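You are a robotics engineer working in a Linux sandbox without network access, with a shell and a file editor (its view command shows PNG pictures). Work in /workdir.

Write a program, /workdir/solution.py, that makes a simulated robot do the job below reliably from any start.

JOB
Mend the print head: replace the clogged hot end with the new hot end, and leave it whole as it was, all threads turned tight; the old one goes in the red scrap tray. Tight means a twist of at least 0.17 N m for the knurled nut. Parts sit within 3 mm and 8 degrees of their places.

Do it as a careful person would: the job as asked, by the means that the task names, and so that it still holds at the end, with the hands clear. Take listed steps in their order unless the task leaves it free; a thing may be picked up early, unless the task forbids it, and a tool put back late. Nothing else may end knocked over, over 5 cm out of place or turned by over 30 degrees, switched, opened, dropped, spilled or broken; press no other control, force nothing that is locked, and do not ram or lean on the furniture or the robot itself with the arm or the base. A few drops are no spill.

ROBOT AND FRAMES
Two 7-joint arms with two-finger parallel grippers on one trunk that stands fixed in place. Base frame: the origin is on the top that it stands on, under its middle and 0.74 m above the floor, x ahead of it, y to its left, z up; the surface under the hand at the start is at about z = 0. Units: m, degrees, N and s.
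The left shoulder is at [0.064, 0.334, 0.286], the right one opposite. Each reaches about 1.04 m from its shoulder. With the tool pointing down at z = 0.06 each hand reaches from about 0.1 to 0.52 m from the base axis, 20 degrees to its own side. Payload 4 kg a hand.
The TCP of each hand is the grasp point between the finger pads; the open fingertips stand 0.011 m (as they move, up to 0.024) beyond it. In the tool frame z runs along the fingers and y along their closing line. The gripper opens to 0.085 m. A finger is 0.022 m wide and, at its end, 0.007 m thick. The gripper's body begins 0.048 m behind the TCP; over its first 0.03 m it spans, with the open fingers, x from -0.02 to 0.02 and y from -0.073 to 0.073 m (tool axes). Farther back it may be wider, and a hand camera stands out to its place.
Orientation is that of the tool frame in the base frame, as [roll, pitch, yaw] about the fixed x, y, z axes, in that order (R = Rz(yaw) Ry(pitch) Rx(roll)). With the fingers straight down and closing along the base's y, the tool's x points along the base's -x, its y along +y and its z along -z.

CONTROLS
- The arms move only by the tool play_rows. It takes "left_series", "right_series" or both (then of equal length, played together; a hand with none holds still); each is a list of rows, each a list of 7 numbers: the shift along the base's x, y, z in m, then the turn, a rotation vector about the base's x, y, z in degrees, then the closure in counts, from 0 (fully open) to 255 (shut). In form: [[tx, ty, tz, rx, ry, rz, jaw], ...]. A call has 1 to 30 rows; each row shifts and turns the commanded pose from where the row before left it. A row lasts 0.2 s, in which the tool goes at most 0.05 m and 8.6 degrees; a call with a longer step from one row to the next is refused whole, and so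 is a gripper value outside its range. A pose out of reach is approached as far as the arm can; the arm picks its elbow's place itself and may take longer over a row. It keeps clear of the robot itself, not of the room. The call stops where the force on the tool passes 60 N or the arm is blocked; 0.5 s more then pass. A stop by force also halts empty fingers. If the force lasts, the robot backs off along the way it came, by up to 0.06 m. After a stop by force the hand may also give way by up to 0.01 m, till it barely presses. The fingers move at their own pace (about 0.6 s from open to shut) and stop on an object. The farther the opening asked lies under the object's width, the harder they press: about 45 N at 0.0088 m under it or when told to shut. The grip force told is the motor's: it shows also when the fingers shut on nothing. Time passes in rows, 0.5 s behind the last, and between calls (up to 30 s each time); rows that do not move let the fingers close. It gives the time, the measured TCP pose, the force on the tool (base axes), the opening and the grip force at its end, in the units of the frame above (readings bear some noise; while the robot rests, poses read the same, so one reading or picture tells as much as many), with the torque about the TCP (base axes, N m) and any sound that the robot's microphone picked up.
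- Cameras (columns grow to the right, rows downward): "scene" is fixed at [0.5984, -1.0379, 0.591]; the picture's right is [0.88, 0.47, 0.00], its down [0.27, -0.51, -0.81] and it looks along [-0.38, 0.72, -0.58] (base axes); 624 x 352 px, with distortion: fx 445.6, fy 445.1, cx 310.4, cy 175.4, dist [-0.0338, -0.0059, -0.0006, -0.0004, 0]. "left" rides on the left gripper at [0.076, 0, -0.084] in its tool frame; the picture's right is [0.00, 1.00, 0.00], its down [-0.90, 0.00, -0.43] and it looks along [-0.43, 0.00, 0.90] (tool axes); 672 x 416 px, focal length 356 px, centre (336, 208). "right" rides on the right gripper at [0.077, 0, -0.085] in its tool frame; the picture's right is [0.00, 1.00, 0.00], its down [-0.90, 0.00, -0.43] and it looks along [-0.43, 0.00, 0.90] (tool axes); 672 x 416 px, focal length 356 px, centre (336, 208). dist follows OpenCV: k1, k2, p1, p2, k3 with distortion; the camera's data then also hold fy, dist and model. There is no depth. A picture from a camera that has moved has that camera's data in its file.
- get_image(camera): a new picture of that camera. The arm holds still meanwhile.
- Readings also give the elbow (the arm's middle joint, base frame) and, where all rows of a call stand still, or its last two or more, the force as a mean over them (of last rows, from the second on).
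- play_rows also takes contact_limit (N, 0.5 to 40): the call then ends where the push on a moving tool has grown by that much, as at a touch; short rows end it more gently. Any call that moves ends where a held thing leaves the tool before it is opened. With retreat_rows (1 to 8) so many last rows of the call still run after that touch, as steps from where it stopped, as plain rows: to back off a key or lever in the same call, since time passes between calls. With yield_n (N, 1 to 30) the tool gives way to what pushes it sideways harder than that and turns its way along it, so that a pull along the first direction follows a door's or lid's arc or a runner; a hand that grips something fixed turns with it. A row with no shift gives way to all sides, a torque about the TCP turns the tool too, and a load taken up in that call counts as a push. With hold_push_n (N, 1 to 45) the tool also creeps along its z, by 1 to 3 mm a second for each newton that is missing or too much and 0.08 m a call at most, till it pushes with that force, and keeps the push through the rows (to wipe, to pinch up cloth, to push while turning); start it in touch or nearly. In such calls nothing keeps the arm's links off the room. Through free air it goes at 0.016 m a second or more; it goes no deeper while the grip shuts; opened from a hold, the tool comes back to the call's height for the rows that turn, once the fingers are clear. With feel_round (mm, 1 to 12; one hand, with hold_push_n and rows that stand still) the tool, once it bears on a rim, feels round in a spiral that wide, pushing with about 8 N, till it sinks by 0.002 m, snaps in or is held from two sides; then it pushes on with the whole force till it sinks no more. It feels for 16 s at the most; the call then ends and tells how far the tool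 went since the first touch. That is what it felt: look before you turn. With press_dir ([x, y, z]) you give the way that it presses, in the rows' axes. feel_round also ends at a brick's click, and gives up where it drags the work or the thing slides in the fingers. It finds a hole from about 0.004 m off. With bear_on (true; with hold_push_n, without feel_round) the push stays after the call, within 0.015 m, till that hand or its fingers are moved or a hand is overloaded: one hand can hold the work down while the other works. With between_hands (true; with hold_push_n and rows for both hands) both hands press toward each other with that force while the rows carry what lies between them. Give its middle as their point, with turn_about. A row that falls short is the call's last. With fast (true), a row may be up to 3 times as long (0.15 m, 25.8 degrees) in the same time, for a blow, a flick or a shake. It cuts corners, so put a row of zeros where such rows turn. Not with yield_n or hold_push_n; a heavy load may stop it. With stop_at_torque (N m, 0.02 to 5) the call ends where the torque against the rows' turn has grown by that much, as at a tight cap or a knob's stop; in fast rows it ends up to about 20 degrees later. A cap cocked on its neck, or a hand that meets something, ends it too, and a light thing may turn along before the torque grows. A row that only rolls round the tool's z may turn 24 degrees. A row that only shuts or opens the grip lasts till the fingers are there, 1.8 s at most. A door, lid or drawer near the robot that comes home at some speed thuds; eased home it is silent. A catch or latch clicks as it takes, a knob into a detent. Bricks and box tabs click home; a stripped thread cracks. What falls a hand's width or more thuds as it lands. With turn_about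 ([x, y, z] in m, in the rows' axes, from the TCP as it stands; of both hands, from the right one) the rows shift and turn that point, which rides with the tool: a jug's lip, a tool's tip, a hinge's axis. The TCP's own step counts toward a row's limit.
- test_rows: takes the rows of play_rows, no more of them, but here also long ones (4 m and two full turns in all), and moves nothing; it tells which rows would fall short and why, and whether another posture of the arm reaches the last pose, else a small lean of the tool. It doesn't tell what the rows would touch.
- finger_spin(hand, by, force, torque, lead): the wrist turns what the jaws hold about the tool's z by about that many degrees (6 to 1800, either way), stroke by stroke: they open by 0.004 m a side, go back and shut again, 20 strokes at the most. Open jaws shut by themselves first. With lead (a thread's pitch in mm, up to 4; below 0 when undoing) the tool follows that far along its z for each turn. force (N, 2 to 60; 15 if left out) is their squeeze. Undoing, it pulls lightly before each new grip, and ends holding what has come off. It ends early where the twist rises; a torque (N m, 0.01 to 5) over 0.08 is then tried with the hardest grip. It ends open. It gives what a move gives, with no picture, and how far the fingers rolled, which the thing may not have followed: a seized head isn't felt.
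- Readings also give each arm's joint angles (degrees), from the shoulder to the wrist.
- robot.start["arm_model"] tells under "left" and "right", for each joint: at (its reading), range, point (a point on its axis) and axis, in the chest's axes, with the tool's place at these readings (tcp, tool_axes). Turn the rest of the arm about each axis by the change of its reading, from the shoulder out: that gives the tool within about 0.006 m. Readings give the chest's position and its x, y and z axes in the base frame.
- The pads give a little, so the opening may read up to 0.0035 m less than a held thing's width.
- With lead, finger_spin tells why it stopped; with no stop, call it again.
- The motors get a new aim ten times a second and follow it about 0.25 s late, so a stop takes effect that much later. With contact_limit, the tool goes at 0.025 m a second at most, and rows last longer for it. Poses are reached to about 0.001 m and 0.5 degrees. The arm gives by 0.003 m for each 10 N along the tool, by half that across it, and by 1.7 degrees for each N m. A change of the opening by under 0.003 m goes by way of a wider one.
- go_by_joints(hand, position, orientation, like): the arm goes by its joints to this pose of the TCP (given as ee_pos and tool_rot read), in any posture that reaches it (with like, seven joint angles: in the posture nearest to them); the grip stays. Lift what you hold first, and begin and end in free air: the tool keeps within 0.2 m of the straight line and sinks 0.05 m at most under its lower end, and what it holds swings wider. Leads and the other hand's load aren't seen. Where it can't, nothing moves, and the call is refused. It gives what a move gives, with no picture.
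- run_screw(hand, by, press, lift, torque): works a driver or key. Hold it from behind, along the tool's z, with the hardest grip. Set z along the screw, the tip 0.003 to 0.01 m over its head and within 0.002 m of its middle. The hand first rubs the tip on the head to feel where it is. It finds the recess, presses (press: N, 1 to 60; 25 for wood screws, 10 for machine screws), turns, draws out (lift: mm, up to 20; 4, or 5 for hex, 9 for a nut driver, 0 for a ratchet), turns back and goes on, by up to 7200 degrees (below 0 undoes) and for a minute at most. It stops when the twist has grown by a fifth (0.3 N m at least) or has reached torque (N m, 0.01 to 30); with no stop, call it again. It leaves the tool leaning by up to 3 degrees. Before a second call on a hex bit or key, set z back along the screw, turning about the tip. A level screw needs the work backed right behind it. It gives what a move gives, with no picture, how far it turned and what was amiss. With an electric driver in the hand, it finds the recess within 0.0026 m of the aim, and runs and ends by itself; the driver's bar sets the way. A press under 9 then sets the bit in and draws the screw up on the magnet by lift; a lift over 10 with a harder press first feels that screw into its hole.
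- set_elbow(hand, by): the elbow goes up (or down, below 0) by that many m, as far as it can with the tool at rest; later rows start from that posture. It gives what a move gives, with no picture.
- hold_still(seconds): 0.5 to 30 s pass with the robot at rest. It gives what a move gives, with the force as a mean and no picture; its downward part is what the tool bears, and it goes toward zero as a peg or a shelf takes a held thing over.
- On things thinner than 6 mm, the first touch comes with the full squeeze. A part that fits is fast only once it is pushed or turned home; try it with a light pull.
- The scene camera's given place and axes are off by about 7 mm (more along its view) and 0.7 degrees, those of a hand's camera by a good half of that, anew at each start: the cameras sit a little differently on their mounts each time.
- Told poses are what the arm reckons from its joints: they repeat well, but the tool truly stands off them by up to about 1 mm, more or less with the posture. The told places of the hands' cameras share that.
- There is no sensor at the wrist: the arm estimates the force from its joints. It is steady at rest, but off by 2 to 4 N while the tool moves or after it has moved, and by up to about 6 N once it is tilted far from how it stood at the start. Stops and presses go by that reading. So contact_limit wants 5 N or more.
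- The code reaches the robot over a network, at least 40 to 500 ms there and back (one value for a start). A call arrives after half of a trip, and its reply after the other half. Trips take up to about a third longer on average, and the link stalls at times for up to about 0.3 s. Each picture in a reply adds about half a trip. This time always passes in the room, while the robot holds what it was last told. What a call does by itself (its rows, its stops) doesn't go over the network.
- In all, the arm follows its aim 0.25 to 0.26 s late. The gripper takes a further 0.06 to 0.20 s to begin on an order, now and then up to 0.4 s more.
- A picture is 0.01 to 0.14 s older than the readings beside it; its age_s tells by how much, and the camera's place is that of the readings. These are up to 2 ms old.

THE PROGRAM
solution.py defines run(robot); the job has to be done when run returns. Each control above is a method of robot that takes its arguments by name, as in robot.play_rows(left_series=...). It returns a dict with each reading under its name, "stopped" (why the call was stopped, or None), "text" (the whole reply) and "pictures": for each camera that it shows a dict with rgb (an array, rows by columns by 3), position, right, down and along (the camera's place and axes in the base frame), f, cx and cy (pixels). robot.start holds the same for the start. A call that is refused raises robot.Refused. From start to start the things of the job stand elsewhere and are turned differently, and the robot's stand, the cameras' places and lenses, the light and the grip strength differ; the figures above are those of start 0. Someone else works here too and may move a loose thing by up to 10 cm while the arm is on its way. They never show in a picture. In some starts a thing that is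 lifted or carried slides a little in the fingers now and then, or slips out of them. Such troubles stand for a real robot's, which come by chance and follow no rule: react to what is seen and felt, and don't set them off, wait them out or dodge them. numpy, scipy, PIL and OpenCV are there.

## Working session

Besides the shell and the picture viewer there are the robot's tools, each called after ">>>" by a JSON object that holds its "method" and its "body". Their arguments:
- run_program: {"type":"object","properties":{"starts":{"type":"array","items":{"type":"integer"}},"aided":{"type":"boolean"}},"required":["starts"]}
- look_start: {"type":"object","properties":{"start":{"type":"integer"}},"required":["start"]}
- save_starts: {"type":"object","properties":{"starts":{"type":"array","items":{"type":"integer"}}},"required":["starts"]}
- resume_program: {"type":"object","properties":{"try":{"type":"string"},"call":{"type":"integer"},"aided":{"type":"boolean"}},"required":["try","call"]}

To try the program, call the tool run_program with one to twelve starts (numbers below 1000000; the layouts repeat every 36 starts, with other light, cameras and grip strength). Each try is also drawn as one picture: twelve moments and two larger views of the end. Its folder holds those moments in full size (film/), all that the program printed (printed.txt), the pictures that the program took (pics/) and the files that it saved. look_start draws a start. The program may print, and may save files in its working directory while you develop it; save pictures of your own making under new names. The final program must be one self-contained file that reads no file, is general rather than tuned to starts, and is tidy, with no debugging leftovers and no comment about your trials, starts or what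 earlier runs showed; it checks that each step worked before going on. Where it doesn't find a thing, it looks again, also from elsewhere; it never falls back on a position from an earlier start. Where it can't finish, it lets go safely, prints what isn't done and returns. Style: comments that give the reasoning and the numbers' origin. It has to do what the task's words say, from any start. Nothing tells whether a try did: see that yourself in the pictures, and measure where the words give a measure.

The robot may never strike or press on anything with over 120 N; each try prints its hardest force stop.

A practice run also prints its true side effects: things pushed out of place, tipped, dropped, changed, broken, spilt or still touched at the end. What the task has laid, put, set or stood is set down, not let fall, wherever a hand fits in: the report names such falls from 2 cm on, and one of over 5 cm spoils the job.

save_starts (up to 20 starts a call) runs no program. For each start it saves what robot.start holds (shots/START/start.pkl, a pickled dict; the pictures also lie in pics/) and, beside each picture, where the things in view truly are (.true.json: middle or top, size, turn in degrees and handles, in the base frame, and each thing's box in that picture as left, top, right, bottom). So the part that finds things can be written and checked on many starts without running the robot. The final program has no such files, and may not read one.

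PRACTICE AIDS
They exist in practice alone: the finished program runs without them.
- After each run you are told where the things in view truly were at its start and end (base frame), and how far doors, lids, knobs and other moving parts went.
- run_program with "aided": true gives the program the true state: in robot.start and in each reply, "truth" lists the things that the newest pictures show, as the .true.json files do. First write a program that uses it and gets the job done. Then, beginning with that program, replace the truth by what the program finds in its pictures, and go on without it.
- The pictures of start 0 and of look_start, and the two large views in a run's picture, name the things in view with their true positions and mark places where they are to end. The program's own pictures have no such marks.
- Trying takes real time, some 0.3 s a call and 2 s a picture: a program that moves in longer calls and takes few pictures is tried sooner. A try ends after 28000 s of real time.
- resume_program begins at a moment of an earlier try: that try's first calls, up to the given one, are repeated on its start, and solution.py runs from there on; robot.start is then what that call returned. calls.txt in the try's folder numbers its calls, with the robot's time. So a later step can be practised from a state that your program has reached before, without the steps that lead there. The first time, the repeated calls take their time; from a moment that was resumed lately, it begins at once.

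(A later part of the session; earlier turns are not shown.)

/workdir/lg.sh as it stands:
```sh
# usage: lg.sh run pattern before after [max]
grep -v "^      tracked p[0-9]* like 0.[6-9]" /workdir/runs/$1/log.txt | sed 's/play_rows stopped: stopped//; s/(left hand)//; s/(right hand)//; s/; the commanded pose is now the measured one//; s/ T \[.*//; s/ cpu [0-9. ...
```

>>> {"method": "run_program", "body": {"starts": [0,1,3,4,5,7,10,12,14,17,22,31], "aided": true}}

```text
start 0: the program ran to its end; ended at 2837 s after 1219 calls; force stops 0; side effects: none; picture: runs/025_start0/film.png
truly, at the start (base frame, m): hot end middle [0.211, -0.404, 0.008], turned -124.0 degrees; hot end clamp middle [0.262, -0.279, 0.047], turned -45.0 degrees; head fan middle [0.262, -0.279, 0.065], turned -45.0 degrees; fan guard middle [0.262, -0.279, 0.077], turned -45.0 degrees; knurled nut middle [0.29, -0.279, 0.089], turned -45.0 degrees; knurled nut middle [0.233, -0.279, 0.089], turned -45.0 degrees; clogged hot end middle [0.256, -0.284, 0.044], turned -45.0 degrees; red scrap tray top [0.495, -0.512, 0.004], turned -45.0 degrees; print head leaflet middle [0.479, -0.128, 0.133], turned -38.0 degrees; scrap tray middle [0.495, -0.512, 0.011], turned -45.0 degrees
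truly, at the end (base frame, m): hot end middle [0.259, -0.282, 0.044], turned -45.0 degrees; hot end clamp middle [0.262, -0.278, 0.047], turned -45.0 degrees; head fan middle [0.261, -0.279, 0.065], turned -45.0 degrees; fan guard middle [0.262, -0.279, 0.077], turned -45.0 degrees; knurled nut middle [0.29, -0.279, 0.089], turned 23.0 degrees; knurled nut middle [0.233, -0.279, 0.089], turned 100.0 degrees; clogged hot end middle [0.497, -0.514, 0.012], turned -46.0 degrees; red scrap tray top [0.495, -0.512, 0.004], turned -45.0 degrees; print head leaflet middle [0.479, -0.128, 0.133], turned -38.0 degrees
Trouble: the first nut slipped out of the left hand.
Trouble: the clamp slipped out of the left hand.
Trouble: the left hand cannot get to [ 0.239 -0.222  0.34 ].
Trouble: the left hand cannot get to [ 0.217 -0.06   0.34 ].
Trouble: the left hand cannot get to [ 0.217 -0.06   0.34 ].
Trouble: the left hand cannot get to [ 0.217 -0.06   0.34 ].
Trouble: the clogged hot end slipped out of the left hand.
Trouble: the new hot end slipped out of the right hand.
Trouble: the clamp slipped out of the left hand.
Trouble: the fan slipped out of the left hand.
Trouble: the fan guard slipped out of the left hand.
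Trouble: the fan guard did not go in.
Trouble: the fan guard slipped out of the left hand.
Trouble: the first nut slipped out of the left hand.
The print head is mended and the clogged hot end is in the scrap tray.

start 1: the program ran to its end; ended at 2552 s after 1196 calls; force stops 0; side effects: none; picture: runs/025_start1/film.png
truly, at the start (base frame, m): hot end middle [0.336, -0.237, 0.008], turned -99.0 degrees; hot end clamp middle [0.262, -0.279, 0.047], turned -45.0 degrees; head fan middle [0.262, -0.279, 0.065], turned -45.0 degrees; fan guard middle [0.262, -0.279, 0.077], turned -45.0 degrees; knurled nut middle [0.29, -0.279, 0.089], turned -45.0 degrees; knurled nut middle [0.233, -0.279, 0.089], turned -45.0 degrees; clogged hot end middle [0.256, -0.284, 0.044], turned -45.0 degrees; red scrap tray top [0.495, -0.512, 0.004], turned -45.0 degrees; print head leaflet middle [0.544, -0.167, 0.133], turned -34.0 degrees; scrap tray middle [0.495, -0.512, 0.011], turned -45.0 degrees
truly, at the end (base frame, m): hot end middle [0.259, -0.281, 0.044], turned -45.0 degrees; hot end clamp middle [0.261, -0.279, 0.047], turned -45.0 degrees; head fan middle [0.262, -0.28, 0.065], turned -45.0 degrees; fan guard middle [0.262, -0.28, 0.077], turned -135.0 degrees; knurled nut middle [0.29, -0.279, 0.089], turned 22.0 degrees; knurled nut middle [0.233, -0.279, 0.089], turned -13.0 degrees; clogged hot end middle [0.496, -0.513, 0.012], turned -45.0 degrees; red scrap tray top [0.495, -0.512, 0.004], turned -45.0 degrees; print head leaflet middle [0.544, -0.167, 0.133], turned -34.0 degrees
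Trouble: the first nut slipped out of the left hand.
Trouble: the fan guard slipped out of the left hand.
Trouble: the left hand cannot get to [ 0.239 -0.222  0.34 ].
Trouble: the clamp did not go in.
Trouble: the clamp slipped out of the left hand.
Trouble: the clamp did not go in.
Trouble: the fan slipped out of the left hand.
Trouble: the fan guard slipped out of the left hand.
Trouble: the fan guard lay where no hand could take it.
Trouble: the fan guard lay where no hand could take it.
Trouble: the second nut slipped out of the left hand.
Trouble: the left hand cannot get to [ 0.202 -0.107  0.34 ].
The print head is mended and the clogged hot end is in the scrap tray.

start 3: the program ran to its end; ended at 3015 s after 1655 calls; force stops 0; side effects: none; picture: runs/025_start3/film.png
truly, at the start (base frame, m): hot end middle [0.163, -0.293, 0.008], turned -6.0 degrees; hot end clamp middle [0.262, -0.279, 0.047], turned -45.0 degrees; head fan middle [0.262, -0.279, 0.065], turned -45.0 degrees; fan guard middle [0.262, -0.279, 0.077], turned -45.0 degrees; knurled nut middle [0.29, -0.279, 0.089], turned -45.0 degrees; knurled nut middle [0.233, -0.279, 0.089], turned -45.0 degrees; clogged hot end middle [0.256, -0.284, 0.044], turned -45.0 degrees; red scrap tray top [0.495, -0.512, 0.004], turned -45.0 degrees; print head leaflet middle [0.442, -0.144, 0.133], turned -61.0 degrees; scrap tray middle [0.495, -0.512, 0.011], turned -45.0 degrees
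truly, at the end (base frame, m): hot end middle [0.162, -0.293, 0.008], turned -5.0 degrees; hot end clamp middle [0.261, -0.278, 0.047], turned -45.0 degrees; head fan middle [0.183, -0.294, 0.019], turned -92.0 degrees; fan guard middle [0.136, -0.046, 0.005], turned -60.0 degrees; knurled nut middle [0.154, -0.117, 0.007], turned 41.0 degrees; knurled nut middle [0.118, -0.171, 0.007], turned -10.0 degrees; clogged hot end middle [0.256, -0.284, 0.044], turned -45.0 degrees; red scrap tray top [0.495, -0.512, 0.004], turned -45.0 degrees; print head leaflet middle [0.442, -0.144, 0.133], turned -61.0 degrees
Trouble: the first nut slipped out of the left hand.
Trouble: the fan guard slipped out of the left hand.
Trouble: the left hand cannot get to [ 0.152 -0.039  0.34 ].
Trouble: the fan guard lay where no hand could take it.
Trouble: the fan slipped out of the left hand.
Trouble: the fan is not where it was.
Trouble: the fan is not where it was.
Trouble: the fan was not found.
Trouble: the fan is not where it was.
Trouble: the fan was missed by the fingers.
Trouble: the fan was not found.
Trouble: the fan is not where it was.
Trouble: the fan was not found.
Trouble: the fan has moved.
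Trouble: the fan is not where it was.
Trouble: the fan is not where it was.
Given up: a step failed twelve times. Not done: take off the fan; take off the clamp; see how the hot end lies; scrap the clogged hot end; fit the new hot end; fit the clamp; fit the fan; fit the fan guard; screw on the first nut; screw on the second nut; tighten the first nut; tighten the second nut; look the head over; see that the old hot end is still in the tray.

start 4: the program ran to its end; ended at 1789 s after 732 calls; force stops 0; side effects: ph nut is still touched; picture: runs/025_start4/film.png
truly, at the start (base frame, m): hot end middle [0.175, -0.33, 0.008], turned -102.0 degrees; hot end clamp middle [0.191, -0.208, 0.047], turned -45.0 degrees; head fan middle [0.191, -0.208, 0.065], turned -45.0 degrees; fan guard middle [0.191, -0.208, 0.077], turned -45.0 degrees; knurled nut middle [0.219, -0.208, 0.089], turned -45.0 degrees; knurled nut middle [0.163, -0.208, 0.089], turned -45.0 degrees; clogged hot end middle [0.185, -0.214, 0.044], turned -45.0 degrees; red scrap tray top [0.424, -0.441, 0.004], turned -45.0 degrees; scrap tray middle [0.424, -0.441, 0.011], turned -45.0 degrees; print head leaflet middle [0.472, -0.109, 0.133], turned -35.0 degrees
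truly, at the end (base frame, m): hot end clamp middle [0.191, -0.209, 0.047], turned -45.0 degrees; head fan middle [0.191, -0.208, 0.065], turned -45.0 degrees; fan guard middle [0.191, -0.208, 0.077], turned -45.0 degrees; knurled nut middle [0.352, -0.263, 0.033], turned -150.0 degrees; knurled nut middle [0.163, -0.208, 0.089], turned -63.0 degrees; clogged hot end middle [0.427, -0.441, 0.012], turned 120.0 degrees; red scrap tray top [0.424, -0.441, 0.004], turned -45.0 degrees; print head leaflet middle [0.472, -0.109, 0.133], turned -35.0 degrees; scrap tray middle [0.424, -0.441, 0.011], turned -45.0 degrees
Trouble: the first nut slipped out of the left hand.
Trouble: the clogged hot end slipped out of the left hand.
Trouble: the new hot end did not go in.
Trouble: the first nut slipped out of the left hand.
Trouble: there is no place for the second nut as it is held.
Trouble: there is no place for the second nut as it is held.
Trouble: there is no place for the second nut as it is held.
Trouble: there is no place for the second nut as it is held.
Trouble: there is no place for the second nut as it is held.
Trouble: there is no place for the second nut as it is held.
Trouble: there is no place for the second nut as it is held.
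Trouble: there is no place for the second nut as it is held.
Trouble: there is no place for the second nut as it is held.
Trouble: there is no place for the second nut as it is held.
Trouble: there is no place for the second nut as it is held.
Trouble: there is no place for the second nut as it is held.
Given up: a step failed twelve times. Not done: screw on the second nut; tighten the first nut; tighten the second nut; look the head over; see that the old hot end is still in the tray.
Trouble: there is no place for the second nut as it is held.
Trouble: there is no place for the second nut as it is held.
Trouble: there is no place for the second nut as it is held.
Trouble: there is no place for the second nut as it is held.
Trouble: there is no place for the second nut as it is held.
Trouble: there is no place for the second nut as it is held.
Trouble: there is no place for the second nut as it is held.
Trouble: there is no place for the second nut as it is held.
Trouble: there is no place for the second nut as it is held.
Trouble: there is no place for the second nut as it is held.
Trouble: there is no place for the second nut as it is held.
Trouble: there is no place for the second nut as it is held.
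Not done: take the hands clear.

start 5: the program ran to its end; ended at 1632 s after 787 calls; force stops 0; side effects: none; picture: runs/025_start5/film.png
truly, at the start (base frame, m): hot end middle [0.373, -0.294, 0.008], turned 106.0 degrees; hot end clamp middle [0.262, -0.279, 0.047], turned -45.0 degrees; head fan middle [0.262, -0.279, 0.065], turned -45.0 degrees; fan guard middle [0.262, -0.279, 0.077], turned -45.0 degrees; knurled nut middle [0.29, -0.279, 0.089], turned -45.0 degrees; knurled nut middle [0.233, -0.279, 0.089], turned -45.0 degrees; clogged hot end middle [0.256, -0.284, 0.044], turned -45.0 degrees; red scrap tray top [0.495, -0.512, 0.004], turned -45.0 degrees; print head leaflet middle [0.494, -0.103, 0.133], turned -32.0 degrees; scrap tray middle [0.495, -0.512, 0.011], turned -45.0 degrees
truly, at the end (base frame, m): hot end middle [0.373, -0.294, 0.008], turned 106.0 degrees; hot end clamp middle [0.262, -0.279, 0.047], turned -45.0 degrees; head fan middle [0.262, -0.279, 0.066], turned -45.0 degrees; fan guard middle [0.261, -0.279, 0.078], turned -45.0 degrees; knurled nut middle [0.264, -0.274, 0.093], turned -121.0 degrees; knurled nut middle [0.262, -0.171, 0.007], turned -82.0 degrees; clogged hot end middle [0.256, -0.284, 0.044], turned -45.0 degrees; red scrap tray top [0.495, -0.512, 0.004], turned -45.0 degrees; print head leaflet middle [0.494, -0.103, 0.133], turned -32.0 degrees
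Trouble: the second nut slipped out of the left hand.
Trouble: the second nut is out of reach.
Trouble: the second nut is out of reach.
Trouble: the second nut is out of reach.
Trouble: the second nut is out of reach.
Trouble: the second nut is out of reach.
Trouble: the second nut is out of reach.
Trouble: the second nut is out of reach.
Trouble: the second nut is out of reach.
Trouble: the second nut is out of reach.
Trouble: the second nut is out of reach.
Trouble: the second nut is out of reach.
Given up: a step failed twelve times. Not done: take off the second nut; take off the fan guard; take off the fan; take off the clamp; see how the hot end lies; scrap the clogged hot end; fit the new hot end; fit the clamp; fit the fan; fit the fan guard; screw on the first nut; screw on the second nut; tighten the first nut; tighten the second nut; look the head over; see that the old hot end is still in the tray.

start 7: the program ran to its end; ended at 1887 s after 1072 calls; force stops 0; side effects: none; picture: runs/025_start7/film.png
truly, at the start (base frame, m): hot end middle [0.291, -0.446, 0.008], turned -62.0 degrees; hot end clamp middle [0.262, -0.279, 0.047], turned -45.0 degrees; head fan middle [0.262, -0.279, 0.065], turned -45.0 degrees; fan guard middle [0.262, -0.279, 0.077], turned -45.0 degrees; knurled nut middle [0.29, -0.279, 0.089], turned -45.0 degrees; knurled nut middle [0.233, -0.279, 0.089], turned -45.0 degrees; clogged hot end middle [0.256, -0.284, 0.044], turned -45.0 degrees; red scrap tray top [0.444, -0.539, 0.004], turned -7.0 degrees; print head leaflet middle [0.444, -0.141, 0.133], turned -61.0 degrees; scrap tray middle [0.444, -0.539, 0.011], turned -7.0 degrees
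truly, at the end (base frame, m): hot end middle [0.259, -0.282, 0.044], turned -45.0 degrees; hot end clamp middle [0.261, -0.279, 0.047], turned -45.0 degrees; head fan middle [0.262, -0.279, 0.066], turned -45.0 degrees; fan guard middle [0.262, -0.279, 0.078], turned -45.0 degrees; knurled nut middle [-0.163, -0.125, 0.011], turned -1.0 degrees; clogged hot end middle [0.444, -0.542, 0.012], turned -22.0 degrees; red scrap tray top [0.444, -0.539, 0.004], turned -7.0 degrees; print head leaflet middle [0.444, -0.141, 0.133], turned -61.0 degrees
truly, parts that move: brown carton right bottom flap turns from 90 (shut) to 0 (open) degrees: -0 at the start, -0 to -0 on the way, -0 at the end; brown carton right wall turns from 90 (shut) to 0 (open) degrees: 2 at the start, 2 to 2 on the way, 2 at the end
Trouble: the first nut slipped out of the left hand.
Trouble: the fan guard slipped out of the left hand.
Trouble: the clamp did not go in.
Trouble: the first nut slipped out of the left hand.
Trouble: the first nut lay where no hand could take it.
Trouble: the first nut lay where no hand could take it.
Trouble: the first nut lay where no hand could take it.
Trouble: the first nut lay where no hand could take it.
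Trouble: the first nut lay where no hand could take it.
Trouble: the first nut lay where no hand could take it.
Trouble: the first nut lay where no hand could take it.
Trouble: the first nut lay where no hand could take it.
Trouble: the first nut lay where no hand could take it.
Trouble: the first nut lay where no hand could take it.
Trouble: the first nut lay where no hand could take it.
Given up: a step failed twelve times. Not done: screw on the first nut; screw on the second nut; tighten the first nut; tighten the second nut; look the head over; see that the old hot end is still in the tray.

start 10: the program ran to its end; ended at 1966 s after 871 calls; force stops 0; side effects: none; picture: runs/025_start10/film.png
truly, at the start (base frame, m): hot end middle [0.267, -0.178, 0.008], turned 160.0 degrees; hot end clamp middle [0.262, -0.279, 0.047], turned -45.0 degrees; head fan middle [0.262, -0.279, 0.065], turned -45.0 degrees; fan guard middle [0.262, -0.279, 0.077], turned -45.0 degrees; knurled nut middle [0.29, -0.279, 0.089], turned -45.0 degrees; knurled nut middle [0.233, -0.279, 0.089], turned -45.0 degrees; clogged hot end middle [0.256, -0.284, 0.044], turned -45.0 degrees; red scrap tray top [0.392, -0.277, 0.004], turned -134.0 degrees; print head leaflet middle [0.529, -0.143, 0.133], turned -46.0 degrees; scrap tray middle [0.392, -0.277, 0.011], turned -134.0 degrees
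truly, at the end (base frame, m): hot end middle [0.258, -0.282, 0.044], turned 135.0 degrees; hot end clamp middle [0.261, -0.279, 0.047], turned -45.0 degrees; head fan middle [0.262, -0.279, 0.065], turned -45.0 degrees; fan guard middle [0.262, -0.279, 0.077], turned -45.0 degrees; knurled nut middle [0.29, -0.279, 0.089], turned 81.0 degrees; knurled nut middle [0.233, -0.279, 0.089], turned -126.0 degrees; clogged hot end middle [0.393, -0.277, 0.012], turned 31.0 degrees; red scrap tray top [0.392, -0.277, 0.004], turned -134.0 degrees; print head leaflet middle [0.529, -0.143, 0.133], turned -46.0 degrees
Trouble: the second nut slipped out of the left hand.
Trouble: the new hot end slipped out of the left hand.
Trouble: the new hot end was tipped and has to be looked for.
Trouble: the clamp slipped out of the left hand.
Trouble: the second nut slipped out of the left hand.
Trouble: the second nut lay where no hand could take it.
The print head is mended and the clogged hot end is in the scrap tray.

start 12: the program ran to its end; ended at 1863 s after 857 calls; force stops 0; side effects: none; picture: runs/025_start12/film.png
truly, at the start (base frame, m): hot end middle [0.258, -0.053, 0.008], turned -19.0 degrees; hot end clamp middle [0.188, -0.082, 0.047], turned -90.0 degrees; head fan middle [0.188, -0.082, 0.065], turned -90.0 degrees; fan guard middle [0.188, -0.082, 0.077], turned -90.0 degrees; knurled nut middle [0.208, -0.102, 0.089], turned -90.0 degrees; knurled nut middle [0.168, -0.062, 0.089], turned -90.0 degrees; clogged hot end middle [0.18, -0.082, 0.044], turned -90.0 degrees; red scrap tray top [0.08, -0.183, 0.004], turned -116.0 degrees; print head leaflet middle [0.482, -0.01, 0.133], turned -83.0 degrees
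truly, at the end (base frame, m): hot end middle [0.183, -0.083, 0.044], turned -90.0 degrees; hot end clamp middle [0.188, -0.083, 0.047], turned -90.0 degrees; head fan middle [0.189, -0.083, 0.066], turned -90.0 degrees; fan guard middle [0.189, -0.082, 0.078], turned -90.0 degrees; knurled nut middle [0.279, -0.19, 0.007], turned -136.0 degrees; knurled nut middle [0.383, -0.083, 0.012], turned 45.0 degrees; clogged hot end middle [0.082, -0.184, 0.012], turned -101.0 degrees; scrap tray middle [0.08, -0.183, 0.011], turned -116.0 degrees
Trouble: the clamp slipped out of the left hand.
Trouble: the clamp was missed by the fingers.
Trouble: the clamp slipped out of the right hand.
Trouble: the first nut slipped out of the left hand.
Trouble: the first nut is out of reach.
Trouble: the first nut is out of reach.
Trouble: the first nut lay where no hand could take it.
Trouble: the left hand cannot get to [ 0.19  -0.069  0.34 ].
Trouble: the left hand cannot get to [ 0.19  -0.069  0.34 ].
Trouble: the left hand cannot get to [ 0.19  -0.069  0.34 ].
Trouble: the left hand cannot get to [ 0.19  -0.069  0.34 ].
Trouble: the left hand cannot get to [ 0.19  -0.069  0.34 ].
Trouble: the left hand cannot get to [ 0.19  -0.069  0.34 ].
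Trouble: the left hand cannot get to [ 0.19  -0.069  0.34 ].
Trouble: the left hand cannot get to [ 0.19  -0.069  0.34 ].
Given up: a step failed twelve times. Not done: screw on the first nut; screw on the second nut; tighten the first nut; tighten the second nut; look the head over; see that the old hot end is still in the tray.
Trouble: the left hand cannot get to [0.429 0.299 0.34 ].
Trouble: the left hand cannot get to [0.429 0.299 0.34 ].
Trouble: the left hand cannot get to [0.429 0.299 0.34 ].
Trouble: the left hand cannot get to [0.429 0.299 0.34 ].
Trouble: the left hand cannot get to [0.429 0.299 0.34 ].
Trouble: the left hand cannot get to [0.429 0.299 0.34 ].
Trouble: the left hand cannot get to [0.429 0.299 0.34 ].
Trouble: the left hand cannot get to [0.429 0.299 0.34 ].
Trouble: the left hand cannot get to [0.429 0.299 0.34 ].
Trouble: the left hand cannot get to [0.429 0.299 0.34 ].
Trouble: the left hand cannot get to [0.429 0.299 0.34 ].
Trouble: the left hand cannot get to [0.429 0.299 0.34 ].
Not done: take the hands clear.

start 14: the program ran to its end; ended at 3242 s after 1646 calls; force stops 0; side effects: none; picture: runs/025_start14/film.png
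truly, at the start (base frame, m): hot end middle [0.437, -0.451, 0.008], turned -172.0 degrees; hot end clamp middle [0.262, -0.279, 0.047], turned -45.0 degrees; head fan middle [0.262, -0.279, 0.065], turned -45.0 degrees; fan guard middle [0.262, -0.279, 0.077], turned -45.0 degrees; knurled nut middle [0.29, -0.279, 0.089], turned -45.0 degrees; knurled nut middle [0.233, -0.279, 0.089], turned -45.0 degrees; clogged hot end middle [0.256, -0.284, 0.044], turned -45.0 degrees; red scrap tray top [0.301, -0.519, 0.004], turned 77.0 degrees; print head leaflet middle [0.338, -0.081, 0.133], turned -44.0 degrees; scrap tray middle [0.301, -0.519, 0.011], turned 77.0 degrees
truly, at the end (base frame, m): hot end middle [0.258, -0.282, 0.044], turned -45.0 degrees; hot end clamp middle [0.262, -0.279, 0.047], turned -45.0 degrees; head fan middle [0.262, -0.279, 0.065], turned -135.0 degrees; fan guard middle [0.262, -0.279, 0.077], turned -45.0 degrees; knurled nut middle [0.29, -0.279, 0.089], turned 15.0 degrees; knurled nut middle [0.233, -0.279, 0.089], turned -116.0 degrees; clogged hot end middle [0.301, -0.522, 0.012], turned -103.0 degrees; red scrap tray top [0.301, -0.519, 0.004], turned 77.0 degrees; print head leaflet middle [0.338, -0.081, 0.133], turned -44.0 degrees; scrap tray middle [0.301, -0.519, 0.011], turned 77.0 degrees
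Trouble: the fan guard slipped out of the left hand.
Trouble: the fan slipped out of the left hand.
Trouble: the clogged hot end slipped out of the left hand.
Trouble: the clogged hot end lay where no hand could take it.
Trouble: the new hot end slipped out of the right hand.
Trouble: the clamp was missed by the fingers.
Trouble: the fan slipped out of the left hand.
Trouble: the fan has moved.
Trouble: the fan has moved.
Trouble: the fan has moved.
Trouble: the fan has moved.
Trouble: the fan has moved.
Trouble: the fan has moved.
Trouble: the fan does not sit in its place.
Trouble: the fan guard slipped out of the left hand.
Trouble: the fan guard slipped out of the left hand.
Trouble: the second nut slipped out of the left hand.
Trouble: the second nut lay where no hand could take it.
The print head is mended and the clogged hot end is in the scrap tray.

start 17: the program ran to its end; ended at 4716 s after 2764 calls; force stops 0; side effects: none; picture: runs/025_start17/film.png
truly, at the start (base frame, m): hot end middle [0.234, -0.439, 0.008], turned -69.0 degrees; hot end clamp middle [0.262, -0.279, 0.047], turned -45.0 degrees; head fan middle [0.262, -0.279, 0.065], turned -45.0 degrees; fan guard middle [0.262, -0.279, 0.077], turned -45.0 degrees; knurled nut middle [0.29, -0.279, 0.089], turned -45.0 degrees; knurled nut middle [0.233, -0.279, 0.089], turned -45.0 degrees; clogged hot end middle [0.256, -0.284, 0.044], turned -45.0 degrees; red scrap tray top [0.417, -0.551, 0.004], turned 134.0 degrees; print head leaflet middle [0.489, -0.15, 0.133], turned -43.0 degrees; scrap tray middle [0.417, -0.551, 0.011], turned 134.0 degrees
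truly, at the end (base frame, m): hot end middle [0.258, -0.282, 0.044], turned -45.0 degrees; hot end clamp middle [0.261, -0.279, 0.047], turned -45.0 degrees; head fan middle [0.36, -0.255, 0.008], turned 88.0 degrees; fan guard middle [0.189, -0.046, 0.005], turned 0.0 degrees; knurled nut middle [0.208, -0.118, 0.007], turned 70.0 degrees; knurled nut middle [0.261, -0.171, 0.007], turned -97.0 degrees; clogged hot end middle [0.419, -0.551, 0.012], turned 119.0 degrees; red scrap tray top [0.417, -0.551, 0.004], turned 134.0 degrees; print head leaflet middle [0.489, -0.15, 0.133], turned -43.0 degrees
Trouble: the fan guard slipped out of the left hand.
Trouble: the fan slipped out of the left hand.
Trouble: the new hot end slipped out of the left hand.
Trouble: the clamp slipped out of the left hand.
Trouble: the fan does not sit in its place.
Trouble: the fan does not sit in its place.
Trouble: the fan slipped out of the left hand.
Trouble: the fan is not where it was.
Trouble: the fan is not where it was.
Trouble: the fan is not where it was.
Trouble: the fan lay where no hand could take it.
Trouble: the fan was not found.
Trouble: the fan was not found.
Trouble: the fan was not found.
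Trouble: the fan was not found.
Trouble: the fan was not found.
Given up: a step failed twelve times. Not done: fit the fan; fit the fan guard; screw on the first nut; screw on the second nut; tighten the first nut; tighten the second nut; look the head over; see that the old hot end is still in the tray.

start 22: the program ran to its end; ended at 1684 s after 519 calls; force stops 0; side effects: none; picture: runs/025_start22/film.png
truly, at the start (base frame, m): hot end middle [0.268, -0.169, 0.008], turned -171.0 degrees; hot end clamp middle [0.262, -0.279, 0.047], turned -45.0 degrees; head fan middle [0.262, -0.279, 0.065], turned -45.0 degrees; fan guard middle [0.262, -0.279, 0.077], turned -45.0 degrees; knurled nut middle [0.29, -0.279, 0.089], turned -45.0 degrees; knurled nut middle [0.233, -0.279, 0.089], turned -45.0 degrees; clogged hot end middle [0.256, -0.284, 0.044], turned -45.0 degrees; red scrap tray top [0.495, -0.512, 0.004], turned -45.0 degrees; print head leaflet middle [0.415, -0.05, 0.133], turned -51.0 degrees; scrap tray middle [0.495, -0.512, 0.011], turned -45.0 degrees
truly, at the end (base frame, m): hot end middle [0.267, -0.168, 0.008], turned -171.0 degrees; hot end clamp middle [0.262, -0.279, 0.047], turned -45.0 degrees; head fan middle [0.262, -0.279, 0.066], turned -45.0 degrees; fan guard middle [0.262, -0.279, 0.078], turned -45.0 degrees; knurled nut middle [0.129, -0.145, 0.007], turned -126.0 degrees; knurled nut middle [0.208, -0.118, 0.007], turned -88.0 degrees; clogged hot end middle [0.256, -0.284, 0.044], turned -45.0 degrees; red scrap tray top [0.495, -0.512, 0.004], turned -45.0 degrees; print head leaflet middle [0.415, -0.05, 0.133], turned -51.0 degrees
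Trouble: the second nut slipped out of the left hand.
Trouble: the second nut lay where no hand could take it.
Trouble: the second nut lay where no hand could take it.
Trouble: the second nut lay where no hand could take it.
Trouble: the second nut lay where no hand could take it.
Trouble: the second nut lay where no hand could take it.
Trouble: the second nut lay where no hand could take it.
Trouble: the second nut lay where no hand could take it.
Trouble: the second nut lay where no hand could take it.
Trouble: the second nut lay where no hand could take it.
Trouble: the second nut lay where no hand could take it.
Trouble: the second nut lay where no hand could take it.
Given up: a step failed twelve times. Not done: take off the second nut; take off the fan guard; take off the fan; take off the clamp; see how the hot end lies; scrap the clogged hot end; fit the new hot end; fit the clamp; fit the fan; fit the fan guard; screw on the first nut; screw on the second nut; tighten the first nut; tighten the second nut; look the head over; see that the old hot end is still in the tray.

start 31: the program ran to its end; ended at 2440 s after 1118 calls; force stops 0; side effects: none; picture: runs/025_start31/film.png
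truly, at the start (base frame, m): hot end middle [0.368, -0.355, 0.008], turned -71.0 degrees; hot end clamp middle [0.226, -0.243, 0.047], turned -45.0 degrees; head fan middle [0.226, -0.243, 0.065], turned -45.0 degrees; fan guard middle [0.226, -0.243, 0.077], turned -45.0 degrees; knurled nut middle [0.255, -0.243, 0.089], turned -45.0 degrees; knurled nut middle [0.198, -0.243, 0.089], turned -45.0 degrees; clogged hot end middle [0.22, -0.249, 0.044], turned -45.0 degrees; red scrap tray top [0.414, -0.468, 0.004], turned 110.0 degrees; print head leaflet middle [0.459, -0.094, 0.133], turned -36.0 degrees; scrap tray middle [0.414, -0.468, 0.011], turned 110.0 degrees
truly, at the end (base frame, m): hot end middle [0.223, -0.247, 0.044], turned -45.0 degrees; hot end clamp middle [0.226, -0.242, 0.047], turned -45.0 degrees; head fan middle [0.227, -0.244, 0.065], turned -45.0 degrees; fan guard middle [0.226, -0.243, 0.077], turned -45.0 degrees; knurled nut middle [0.255, -0.243, 0.089], turned -133.0 degrees; knurled nut middle [0.198, -0.243, 0.089], turned -122.0 degrees; clogged hot end middle [0.415, -0.47, 0.012], turned 95.0 degrees; red scrap tray top [0.414, -0.468, 0.004], turned 110.0 degrees; print head leaflet middle [0.459, -0.094, 0.133], turned -36.0 degrees
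Trouble: the fan slipped out of the left hand.
Trouble: the left hand cannot get to [ 0.063 -0.136  0.05 ].
Trouble: the left hand cannot get to [ 0.081 -0.118  0.05 ].
Trouble: the left hand cannot get to [ 0.082 -0.118  0.05 ].
Trouble: the left hand cannot get to [ 0.064 -0.136  0.05 ].
Trouble: the left hand cannot get to [ 0.082 -0.118  0.05 ].
Trouble: the left hand cannot get to [ 0.064 -0.136  0.05 ].
Trouble: the left hand cannot get to [ 0.082 -0.118  0.05 ].
Trouble: the left hand cannot get to [ 0.064 -0.136  0.05 ].
Trouble: the left hand cannot get to [ 0.082 -0.118  0.05 ].
Trouble: the clamp came to stand on something.
Trouble: the clogged hot end slipped out of the right hand.
Trouble: the clogged hot end was tipped and has to be looked for.
Trouble: the new hot end slipped out of the left hand.
Trouble: the clamp slipped out of the left hand.
Trouble: the fan does not sit in its place.
The print head is mended and the clogged hot end is in the scrap tray.
```

```bash
cd /workdir; for s in 0 1 3 4 5 7 10 12 14 17 22 31; do echo "== $s $(tail -1 runs/025_start$s/log.txt)"; grep -E "DROP|examine|DRAG" runs/025_start$s/log.txt | sed 's/^ *//; s/ cpu.*//; s/\.[0-9]\([],]\)/\1/g; s/examine //' | head -22 | cut -c1-110; done
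```

```text
== 0 END 202 MB wall 0.034 call 1219 t 2837 cpu 97
DROP first nut [233, -279, 107] y5.2 t1.1
p14 first nut True 0.91 [233, -280, 94] y90 t0 TRUE [233, -279, 94] y-17.0 t0
DROP clamp [189, 7, 27] y-30.3 t0.2
p47 clamp True 0.86 [188, 4, 11] y-29 t0 TRUE [188, 5, 11] y-29.0 t0
DROP clogged hot end [347, -265, 55] y7.5 t0.5
p60 clogged hot end True 0.64 [352, -268, 8] y3 t1 TRUE [352, -268, 8] y3.0 t0
DROP new hot end [213, -406, 20] y-123.1 t0.3
p72 new hot end True 0.85 [211, -404, 8] y-124 t0 TRUE [212, -403, 8] y-124.0 t0
DROP clamp [221, -100, 60] y-36.4 t0.6
p88 clamp True 0.82 [226, -101, 11] y-50 t0 TRUE [227, -101, 11] y-50.0 t0
DROP fan [261, -280, 92] y-45.2 t0.3
p106 fan True 0.80 [261, -280, 65] y-45 t0 TRUE [261, -279, 66] y-45.0 t0
DROP fan guard [117, -153, 5] y-60.0 t0.4
p115 fan guard True 0.90 [118, -154, 4] y-60 t0 TRUE [118, -154, 5] y-60.0 t0
p128 fan guard True 0.92 [240, -154, 13] y-63 t22 TRUE [240, -153, 13] y-62.0 t159
DROP first nut [261, -172, 8] y150.0 t0.2
p143 first nut True 0.89 [262, -172, 7] y-143 t0 TRUE [262, -172, 7] y46.0 t0
DROP second nut [289, -278, 85] y-45.1 t0.3
== 1 END 322 MB wall 0.036 call 1196 t 2552 cpu 92
DROP first nut [233, -278, 106] y4.8 t0.3
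p17 first nut True 0.83 [233, -279, 93] y76 t0 TRUE [233, -279, 94] y-16.0 t0
DROP fan guard [262, -279, 74] y-45.0 t0.2
p32 fan guard True 0.87 [262, -279, 77] y-45 t0 TRUE [262, -279, 78] y-45.0 t0
DROP fan [207, -45, 1] y-30.1 t0.4
DROP clamp [279, 8, 32] y-30.3 t0.8
p71 clamp True 0.80 [280, 5, 11] y-30 t0 TRUE [280, 5, 11] y-30.0 t0
DROP fan [210, -58, 33] y-31.1 t0.9
p89 fan True 0.79 [213, -67, 7] y-32 t0 TRUE [213, -66, 8] y-32.0 t0
p102 fan guard True 0.92 [119, -289, 5] y-163 t180 TRUE [119, -289, 5] y-73.0 t180
DRAG fan guard [118, -289, 9] y-162.9 t180.0 [0.039 0.01 ]
p110 fan guard True 0.85 [158, -280, 6] y-162 t180 TRUE [157, -280, 5] y-72.0 t180
DRAG fan guard [157, -279, 10] y-162.4 t179.5 [ 0.016 -0.058]
p118 fan guard True 0.92 [172, -338, 6] y-162 t180 unseen
DROP fan guard [99, -153, 1] y90.2 t1.0
p140 second nut True 0.88 [191, -117, 7] y117 t0 TRUE [191, -117, 7] y-108.0 t0
== 3 END 256 MB wall 0.154 call 1655 t 3015 cpu 378
DROP first nut [233, -278, 113] y14.6 t0.3
p15 first nut True 0.87 [234, -278, 92] y154 t0 TRUE [233, -279, 94] y-20.0 t0
DROP fan guard [135, -44, 14] y-0.3 t0.2
p29 fan guard True 0.91 [129, -44, 4] y-1 t180 TRUE [129, -44, 5] y-2.0 t0
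DRAG fan guard [128, -44, 9] y-1.4 t180.0 [0.039 0.01 ]
p37 fan guard True 0.91 [168, -34, 4] y178 t0 TRUE [167, -34, 5] y-2.0 t0
DROP fan [214, -247, 104] y-28.8 t1.2
p49 fan False 0.37 [188, -208, 25]  TRUE [184, -294, 19] y-91.0 t152
p52 fan False 0.45 [186, -283, 25]  TRUE [184, -294, 19] y-91.0 t152
p58 fan True 0.52 [183, -283, 25] y76 t90 TRUE [184, -294, 19] y-91.0 t152
p68 fan False 0.42 [186, -280, 25]  TRUE [184, -294, 19] y-91.0 t152
p71 fan False 0.35 [223, -216, 25]  TRUE [184, -294, 19] y-91.0 t152
p74 fan False 0.40 [183, -283, 25]  TRUE [184, -294, 19] y-91.0 t152
p84 fan True 0.52 [187, -287, 25] y15 t90 TRUE [184, -294, 19] y-91.0 t152
p97 fan False 0.47 [194, -260, 25]  TRUE [184, -294, 19] y-91.0 t152
p100 fan False 0.37 [195, -206, 25]  TRUE [184, -294, 19] y-91.0 t152
p103 fan False 0.42 [187, -287, 25]  TRUE [184, -294, 19] y-91.0 t152
p113 fan False 0.44 [189, -303, 25]  TRUE [184, -294, 19] y-91.0 t152
p116 fan False 0.37 [209, -212, 25]  TRUE [184, -294, 19] y-91.0 t152
p119 fan False 0.41 [187, -287, 25]  TRUE [184, -294, 19] y-91.0 t152
p129 fan False 0.47 [198, -311, 25]  TRUE [184, -294, 19] y-91.0 t152
p132 fan False 0.36 [334, -326, 25]  TRUE [184, -294, 19] y-91.0 t152
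== 4 END 657 MB wall 0.100 call 732 t 1788 cpu 358
DROP first nut [177, -162, 97] y-43.5 t0.6
p15 first nut True 0.88 [176, -103, 7] y101 t0 TRUE [176, -103, 7] y93.0 t0
DROP second nut [352, -262, 8] y-59.9 t0.1
DROP clogged hot end [310, -185, 14] y60.3 t0.5
p40 clogged hot end True 0.69 [317, -189, 8] y60 t0 TRUE [318, -190, 8] y60.0 t0
DROP new hot end [191, -208, 43] y-45.3 t0.2
DROP fan guard [191, -207, 73] y-45.2 t0.1
DROP first nut [173, -81, 18] y119.8 t0.0
p77 first nut True 0.87 [174, -80, 7] y103 t0 TRUE [174, -80, 7] y114.0 t0
== 5 END 202 MB wall 0.134 call 787 t 1632 cpu 105
DROP second nut [289, -278, 112] y9.7 t0.7
p17 second nut False 0.04 [290, -667, 7]  TRUE [264, -274, 93] y-121.0 t90
p20 second nut False 0.04 [225, -722, 12]  TRUE [264, -274, 93] y-121.0 t90
p23 second nut True 0.60 [281, -279, 76] y132 t0 TRUE [264, -274, 93] y-121.0 t90
DRAG second nut [280, -280, 69] y132.3 t0.0 [0.042 0.042]
p31 second nut False 0.04 [213, -740, 7]  TRUE [264, -274, 93] y-121.0 t90
p37 second nut True 0.62 [282, -280, 79] y130 t0 TRUE [264, -274, 93] y-121.0 t90
DRAG second nut [281, -279, 71] y130.1 t0.0 [0.042 0.042]
p45 second nut False 0.04 [221, -718, 12]  TRUE [264, -274, 93] y-121.0 t90
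p51 second nut True 0.61 [282, -279, 77] y134 t0 TRUE [264, -274, 93] y-121.0 t90
DRAG second nut [281, -279, 70] y134.0 t0.0 [0.042 0.042]
p59 second nut False 0.04 [210, -728, 12]  TRUE [264, -274, 93] y-121.0 t90
p65 second nut True 0.61 [282, -279, 78] y136 t0 TRUE [264, -274, 93] y-121.0 t90
DRAG second nut [281, -279, 71] y136.1 t0.0 [0.042 0.042]
p73 second nut False 0.04 [214, -728, 12]  TRUE [264, -274, 93] y-121.0 t90
p79 second nut True 0.59 [282, -280, 77] y132 t0 TRUE [264, -274, 93] y-121.0 t90
DRAG second nut [280, -279, 70] y131.9 t0.0 [0.042 0.042]
p87 second nut False 0.04 [216, -721, 12]  TRUE [264, -274, 93] y-121.0 t90
p93 second nut True 0.64 [282, -279, 77] y132 t0 TRUE [264, -274, 93] y-121.0 t90
DRAG second nut [280, -279, 70] y132.3 t0.0 [0.042 0.042]
p101 second nut False 0.04 [215, -726, 12]  TRUE [264, -274, 93] y-121.0 t90
p104 second nut False 0.04 [354, -751, 12]  TRUE [264, -274, 93] y-121.0 t90
== 7 END 202 MB wall 0.096 call 1072 t 1887 cpu 89
DROP first nut [148, -153, 35] y117.9 t0.3
p15 first nut True 0.80 [151, -153, 7] y-80 t0 TRUE [151, -154, 7] y94.0 t0
DROP fan guard [261, -278, 81] y-45.0 t0.1
p31 fan guard True 0.83 [261, -278, 76] y-45 t0 TRUE [261, -278, 78] y-45.0 t0
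DROP clamp [45, -153, 1] y-29.8 t0.5
DROP clogged hot end [195, -113, 10] y-59.6 t0.7
DROP new hot end [240, -114, 11] y29.9 t0.3
DROP clamp [260, -278, 44] y-45.1 t0.1
DROP first nut [173, -200, 109] y-48.7 t0.3
p81 first nut True 0.75 [-161, -122, 11] y-177 t88 TRUE [-160, -123, 11] y4.0 t90
DRAG first nut [-161, -115, 10] y-176.4 t88.5 [ 0.058 -0.016]
p89 first nut True 0.73 [-161, -123, 11] y-177 t88 TRUE [-161, -123, 11] y3.0 t90
DRAG first nut [-161, -115, 10] y-176.2 t88.2 [ 0.058 -0.016]
p97 first nut True 0.74 [-161, -123, 10] y-177 t88 TRUE [-161, -123, 11] y3.0 t90
DRAG first nut [-161, -115, 10] y-177.0 t88.3 [ 0.058 -0.016]
p105 first nut True 0.74 [-161, -123, 10] y-177 t88 TRUE [-161, -123, 11] y3.0 t90
DRAG first nut [-161, -115, 10] y-177.4 t88.0 [ 0.058 -0.016]
p113 first nut True 0.74 [-161, -123, 10] y-177 t89 TRUE [-161, -123, 11] y2.0 t90
DRAG first nut [-161, -116, 10] y-177.8 t88.6 [ 0.058 -0.016]
p121 first nut True 0.72 [-161, -123, 11] y-179 t87 TRUE [-161, -123, 11] y2.0 t90
DRAG first nut [-161, -116, 10] y-178.1 t86.5 [ 0.058 -0.016]
p129 first nut True 0.75 [-161, -123, 11] y-179 t88 TRUE [-161, -123, 11] y1.0 t90
== 10 END 202 MB wall 0.087 call 871 t 1966 cpu 67
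DROP second nut [257, -214, 88] y-144.9 t0.1
p17 second nut True 0.84 [94, -100, 7] y150 t0 TRUE [94, -100, 7] y-172.0 t0
DROP new hot end [267, -179, 34] y162.0 t0.9
p43 new hot end True 0.81 [257, -171, 11] y84 t90 TRUE [257, -171, 11] y88.0 t90
p53 new hot end True 0.79 [229, -453, 7] y-121 t1 TRUE [229, -453, 8] y59.0 t180
DROP clamp [261, -278, 63] y-45.0 t0.3
p70 clamp True 0.88 [262, -279, 47] y-45 t0 TRUE [261, -279, 47] y-45.0 t0
DROP second nut [217, -229, 102] y-116.1 t0.4
p92 second nut True 0.84 [190, -246, 7] y150 t0 TRUE [189, -245, 7] y-45.0 t0
DRAG second nut [190, -245, -0] y149.9 t0.0 [-0.035 -0.02 ]
p100 second nut True 0.83 [181, -261, 7] y110 t0 TRUE [181, -261, 7] y-40.0 t0
== 12 END 244 MB wall 0.231 call 857 t 1822 cpu 111
DROP clamp [238, -121, 107] y-90.2 t0.6
p26 clamp True 0.87 [297, -79, 18] y68 t163 TRUE [297, -79, 18] y68.0 t164
DROP clogged hot end [88, -185, 3] y-100.6 t0.2
p49 clamp True 0.85 [319, 145, 11] y150 t0 TRUE [318, 145, 11] y150.0 t0
DROP clamp [332, -46, 25] y120.3 t0.1
p58 clamp True 0.88 [332, -46, 11] y120 t0 TRUE [332, -46, 11] y120.0 t0
DROP first nut [244, -101, 99] y175.4 t0.2
p79 first nut False 0.04 [382, -89, 12]  TRUE [383, -83, 12] y45.0 t90
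p85 first nut True 0.71 [177, -69, 73] y102 t0 TRUE [279, -190, 7] y-136.0 t0
DRAG first nut [176, -68, 66] y101.8 t0.0 [-0.03   0.052]
p93 first nut False 0.04 [383, -89, 12]  TRUE [383, -83, 12] y45.0 t90
p99 first nut True 0.58 [178, -69, 74] y106 t0 TRUE [279, -190, 7] y-136.0 t0
DRAG first nut [177, -69, 66] y106.4 t0.0 [-0.03   0.052]
p107 first nut False 0.04 [383, -89, 12]  TRUE [383, -83, 12] y45.0 t90
p113 first nut True 0.58 [178, -72, 80] y105 t0 TRUE [279, -190, 7] y-136.0 t0
DRAG first nut [178, -72, 73] y104.7 t0.0 [-0.03   0.052]
p121 first nut False 0.04 [384, -89, 12]  TRUE [383, -83, 12] y45.0 t90
p127 first nut False 0.24 [-182, -363, 12]  TRUE [279, -190, 7] y-136.0 t0
== 14 END 261 MB wall 0.035 call 1646 t 3242 cpu 168
DROP fan guard [71, -167, 29] y-24.6 t0.2
p20 fan guard True 0.92 [64, -166, 4] y-26 t0 TRUE [64, -166, 5] y-26.0 t0
DROP fan [209, -331, 75] y76.7 t7.0
p32 fan True 0.81 [216, -342, 7] y72 t0 TRUE [215, -342, 8] y72.0 t0
DROP clamp [189, -350, 5] y120.1 t0.2
DROP clogged hot end [261, -279, 88] y-45.2 t0.0
p50 clogged hot end True 0.69 [254, -282, 52] y-12 t75 TRUE [253, -283, 50] y-45.0 t76
DRAG clogged hot end [263, -276, 49] y-11.9 t75.4 [0.   0.06]
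p61 clogged hot end True 0.80 [256, -284, 44] y-46 t0 TRUE [256, -284, 44] y-46.0 t0
DROP new hot end [437, -456, 5] y-172.0 t0.2
p76 new hot end True 0.83 [438, -451, 8] y-172 t0 TRUE [438, -451, 8] y-172.0 t0
p91 clamp True 0.86 [158, -420, 11] y121 t0 TRUE [158, -420, 11] y121.0 t0
DROP clamp [262, -278, 41] y-44.9 t0.1
DROP fan [73, -177, 100] y-61.4 t0.3
p111 fan False 0.48 [85, -196, 25]  TRUE [75, -182, 20] y-61.0 t6
p117 fan False 0.35 [191, -211, 25]  TRUE [75, -182, 20] y-61.0 t6
p123 fan False 0.46 [93, -193, 109]  TRUE [75, -182, 20] y-61.0 t6
p133 fan False 0.35 [206, -224, 25]  TRUE [75, -182, 20] y-61.0 t6
p136 fan False 0.46 [80, -177, 8]  TRUE [75, -182, 20] y-61.0 t6
p142 fan False 0.44 [93, -193, 109]  TRUE [75, -182, 20] y-61.0 t6
p152 fan False 0.30 [349, -474, 25]  TRUE [75, -182, 20] y-61.0 t6
p160 fan True 0.75 [75, -181, 20] y-151 t174 TRUE [75, -182, 20] y-61.0 t6
== 17 END 265 MB wall 0.099 call 2764 t 4716 cpu 544
DROP fan guard [174, -153, 56] y-54.5 t0.2
p20 fan guard True 0.88 [164, -143, 3] y-53 t0 TRUE [164, -144, 5] y-53.0 t0
DROP fan [145, -150, 39] y-22.7 t0.3
p35 fan True 0.71 [146, -151, 7] y-23 t180 TRUE [146, -152, 8] y-23.0 t0
DROP new hot end [372, -265, 1] y-149.8 t0.3
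p63 new hot end True 0.81 [370, -260, 9] y-150 t0 unseen
DROP clamp [149, -149, 102] y-52.2 t0.3
p77 clamp True 0.82 [154, -156, 10] y-53 t0 unseen
p95 fan True 0.80 [262, -279, 66] y-135 t0 TRUE [261, -279, 66] y135.0 t180
p106 fan True 0.80 [262, -279, 66] y45 t0 TRUE [262, -279, 66] y-45.0 t180
DROP fan [263, -277, 105] y25.8 t0.2
p115 fan False 0.49 [350, -219, 7]  TRUE [350, -219, 8] y88.0 t0
p121 fan False 0.38 [217, -226, 25]  TRUE [350, -219, 8] y88.0 t0
p127 fan False 0.45 [263, -278, 114]  TRUE [350, -219, 8] y88.0 t0
p137 fan True 0.57 [242, -242, 43] y65 t68 TRUE [350, -219, 8] y88.0 t0
p147 fan False 0.36 [228, -216, 25]  TRUE [350, -219, 8] y88.0 t0
p153 fan False 0.45 [334, -319, 25]  TRUE [350, -219, 8] y88.0 t0
p159 fan True 0.51 [352, -220, 12] y-178 t166 TRUE [350, -219, 8] y88.0 t0
p169 fan False 0.48 [349, -217, 8]  TRUE [350, -219, 8] y88.0 t0
p172 fan False 0.41 [228, -202, 25]  TRUE [350, -219, 8] y88.0 t0
p175 fan False 0.48 [352, -220, 12]  TRUE [350, -219, 8] y88.0 t0
p182 fan True 0.51 [353, -221, 8] y-176 t180 TRUE [350, -219, 8] y88.0 t0
== 22 END 709 MB wall 0.159 call 519 t 1684 cpu 513
DROP second nut [260, -215, 105] y-41.7 t0.3
p17 second nut True 0.80 [208, -47, 12] y62 t90 TRUE [208, -47, 11] y-120.0 t90
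DRAG second nut [214, -49, 12] y61.9 t90.0 [-0.052 -0.03 ]
p25 second nut True 0.86 [187, -51, 7] y142 t180 TRUE [187, -51, 7] y-127.0 t180
DRAG second nut [187, -51, 14] y142.1 t180.0 [-0.035 -0.02 ]
p33 second nut True 0.87 [160, -68, 7] y158 t180 TRUE [161, -68, 7] y-127.0 t180
DRAG second nut [160, -67, 14] y158.2 t180.0 [-0.03  -0.052]
p41 second nut True 0.84 [137, -111, 7] y126 t180 TRUE [137, -112, 7] y-127.0 t180
DRAG second nut [136, -111, 14] y125.8 t180.0 [-0.01  -0.039]
p49 second nut True 0.83 [130, -140, 7] y165 t180 TRUE [130, -140, 7] y-127.0 t180
DRAG second nut [130, -139, 14] y164.6 t180.0 [-0.01  -0.017]
p57 second nut True 0.84 [123, -153, 7] y134 t180 TRUE [123, -153, 7] y-127.0 t180
DRAG second nut [123, -152, 14] y134.3 t180.0 [0.014 0.014]
p65 second nut True 0.84 [132, -145, 7] y92 t180 unseen
DRAG second nut [131, -144, 14] y91.6 t180.0 [-0.028 -0.028]
p73 second nut True 0.85 [112, -165, 7] y146 t180 TRUE [112, -165, 7] y-127.0 t180
DRAG second nut [112, -164, 14] y145.9 t180.0 [0.014 0.014]
p81 second nut True 0.86 [123, -155, 7] y92 t180 TRUE [123, -155, 7] y-126.0 t180
DRAG second nut [122, -155, 14] y92.3 t180.0 [0.01  0.017]
p89 second nut True 0.86 [129, -145, 7] y91 t180 TRUE [129, -145, 7] y-126.0 t180
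DRAG second nut [128, -144, 14] y91.4 t180.0 [-0.014 -0.014]
p97 second nut True 0.84 [120, -153, 7] y116 t180 unseen
== 31 END 257 MB wall 0.051 call 1118 t 2440 cpu 112
DROP fan guard [153, -64, 0] y-59.9 t0.4
DROP fan [97, -136, 40] y-31.9 t0.1
p23 fan False 0.42 [109, -131, 7]  TRUE [98, -138, 8] y-34.0 t0
p26 fan False 0.46 [180, -180, 7]  TRUE [98, -138, 8] y-34.0 t0
p29 fan True 0.78 [98, -138, 8] y146 t180 TRUE [98, -138, 8] y-34.0 t0
DROP clamp [145, -151, 40] y-20.5 t0.1
p54 clamp True 0.88 [60, -134, 26] y67 t90 TRUE [60, -134, 26] y-120.0 t90
DROP clogged hot end [364, -253, 30] y-13.2 t0.6
p73 clogged hot end True 0.64 [367, -256, 11] y-3 t90 TRUE [368, -256, 11] y-42.0 t90
p83 clogged hot end True 0.68 [197, -402, 8] y30 t0 TRUE [198, -402, 8] y30.0 t0
DROP new hot end [334, -221, 2] y-0.0 t0.3
p99 new hot end True 0.82 [295, -217, 8] y17 t0 TRUE [295, -217, 8] y17.0 t0
DROP clamp [225, -243, 64] y-45.0 t0.3
p116 clamp True 0.95 [226, -243, 47] y-45 t0 TRUE [226, -242, 47] y-45.0 t0
p128 fan True 0.72 [226, -244, 66] y-45 t0 TRUE [227, -244, 66] y-45.0 t180
```

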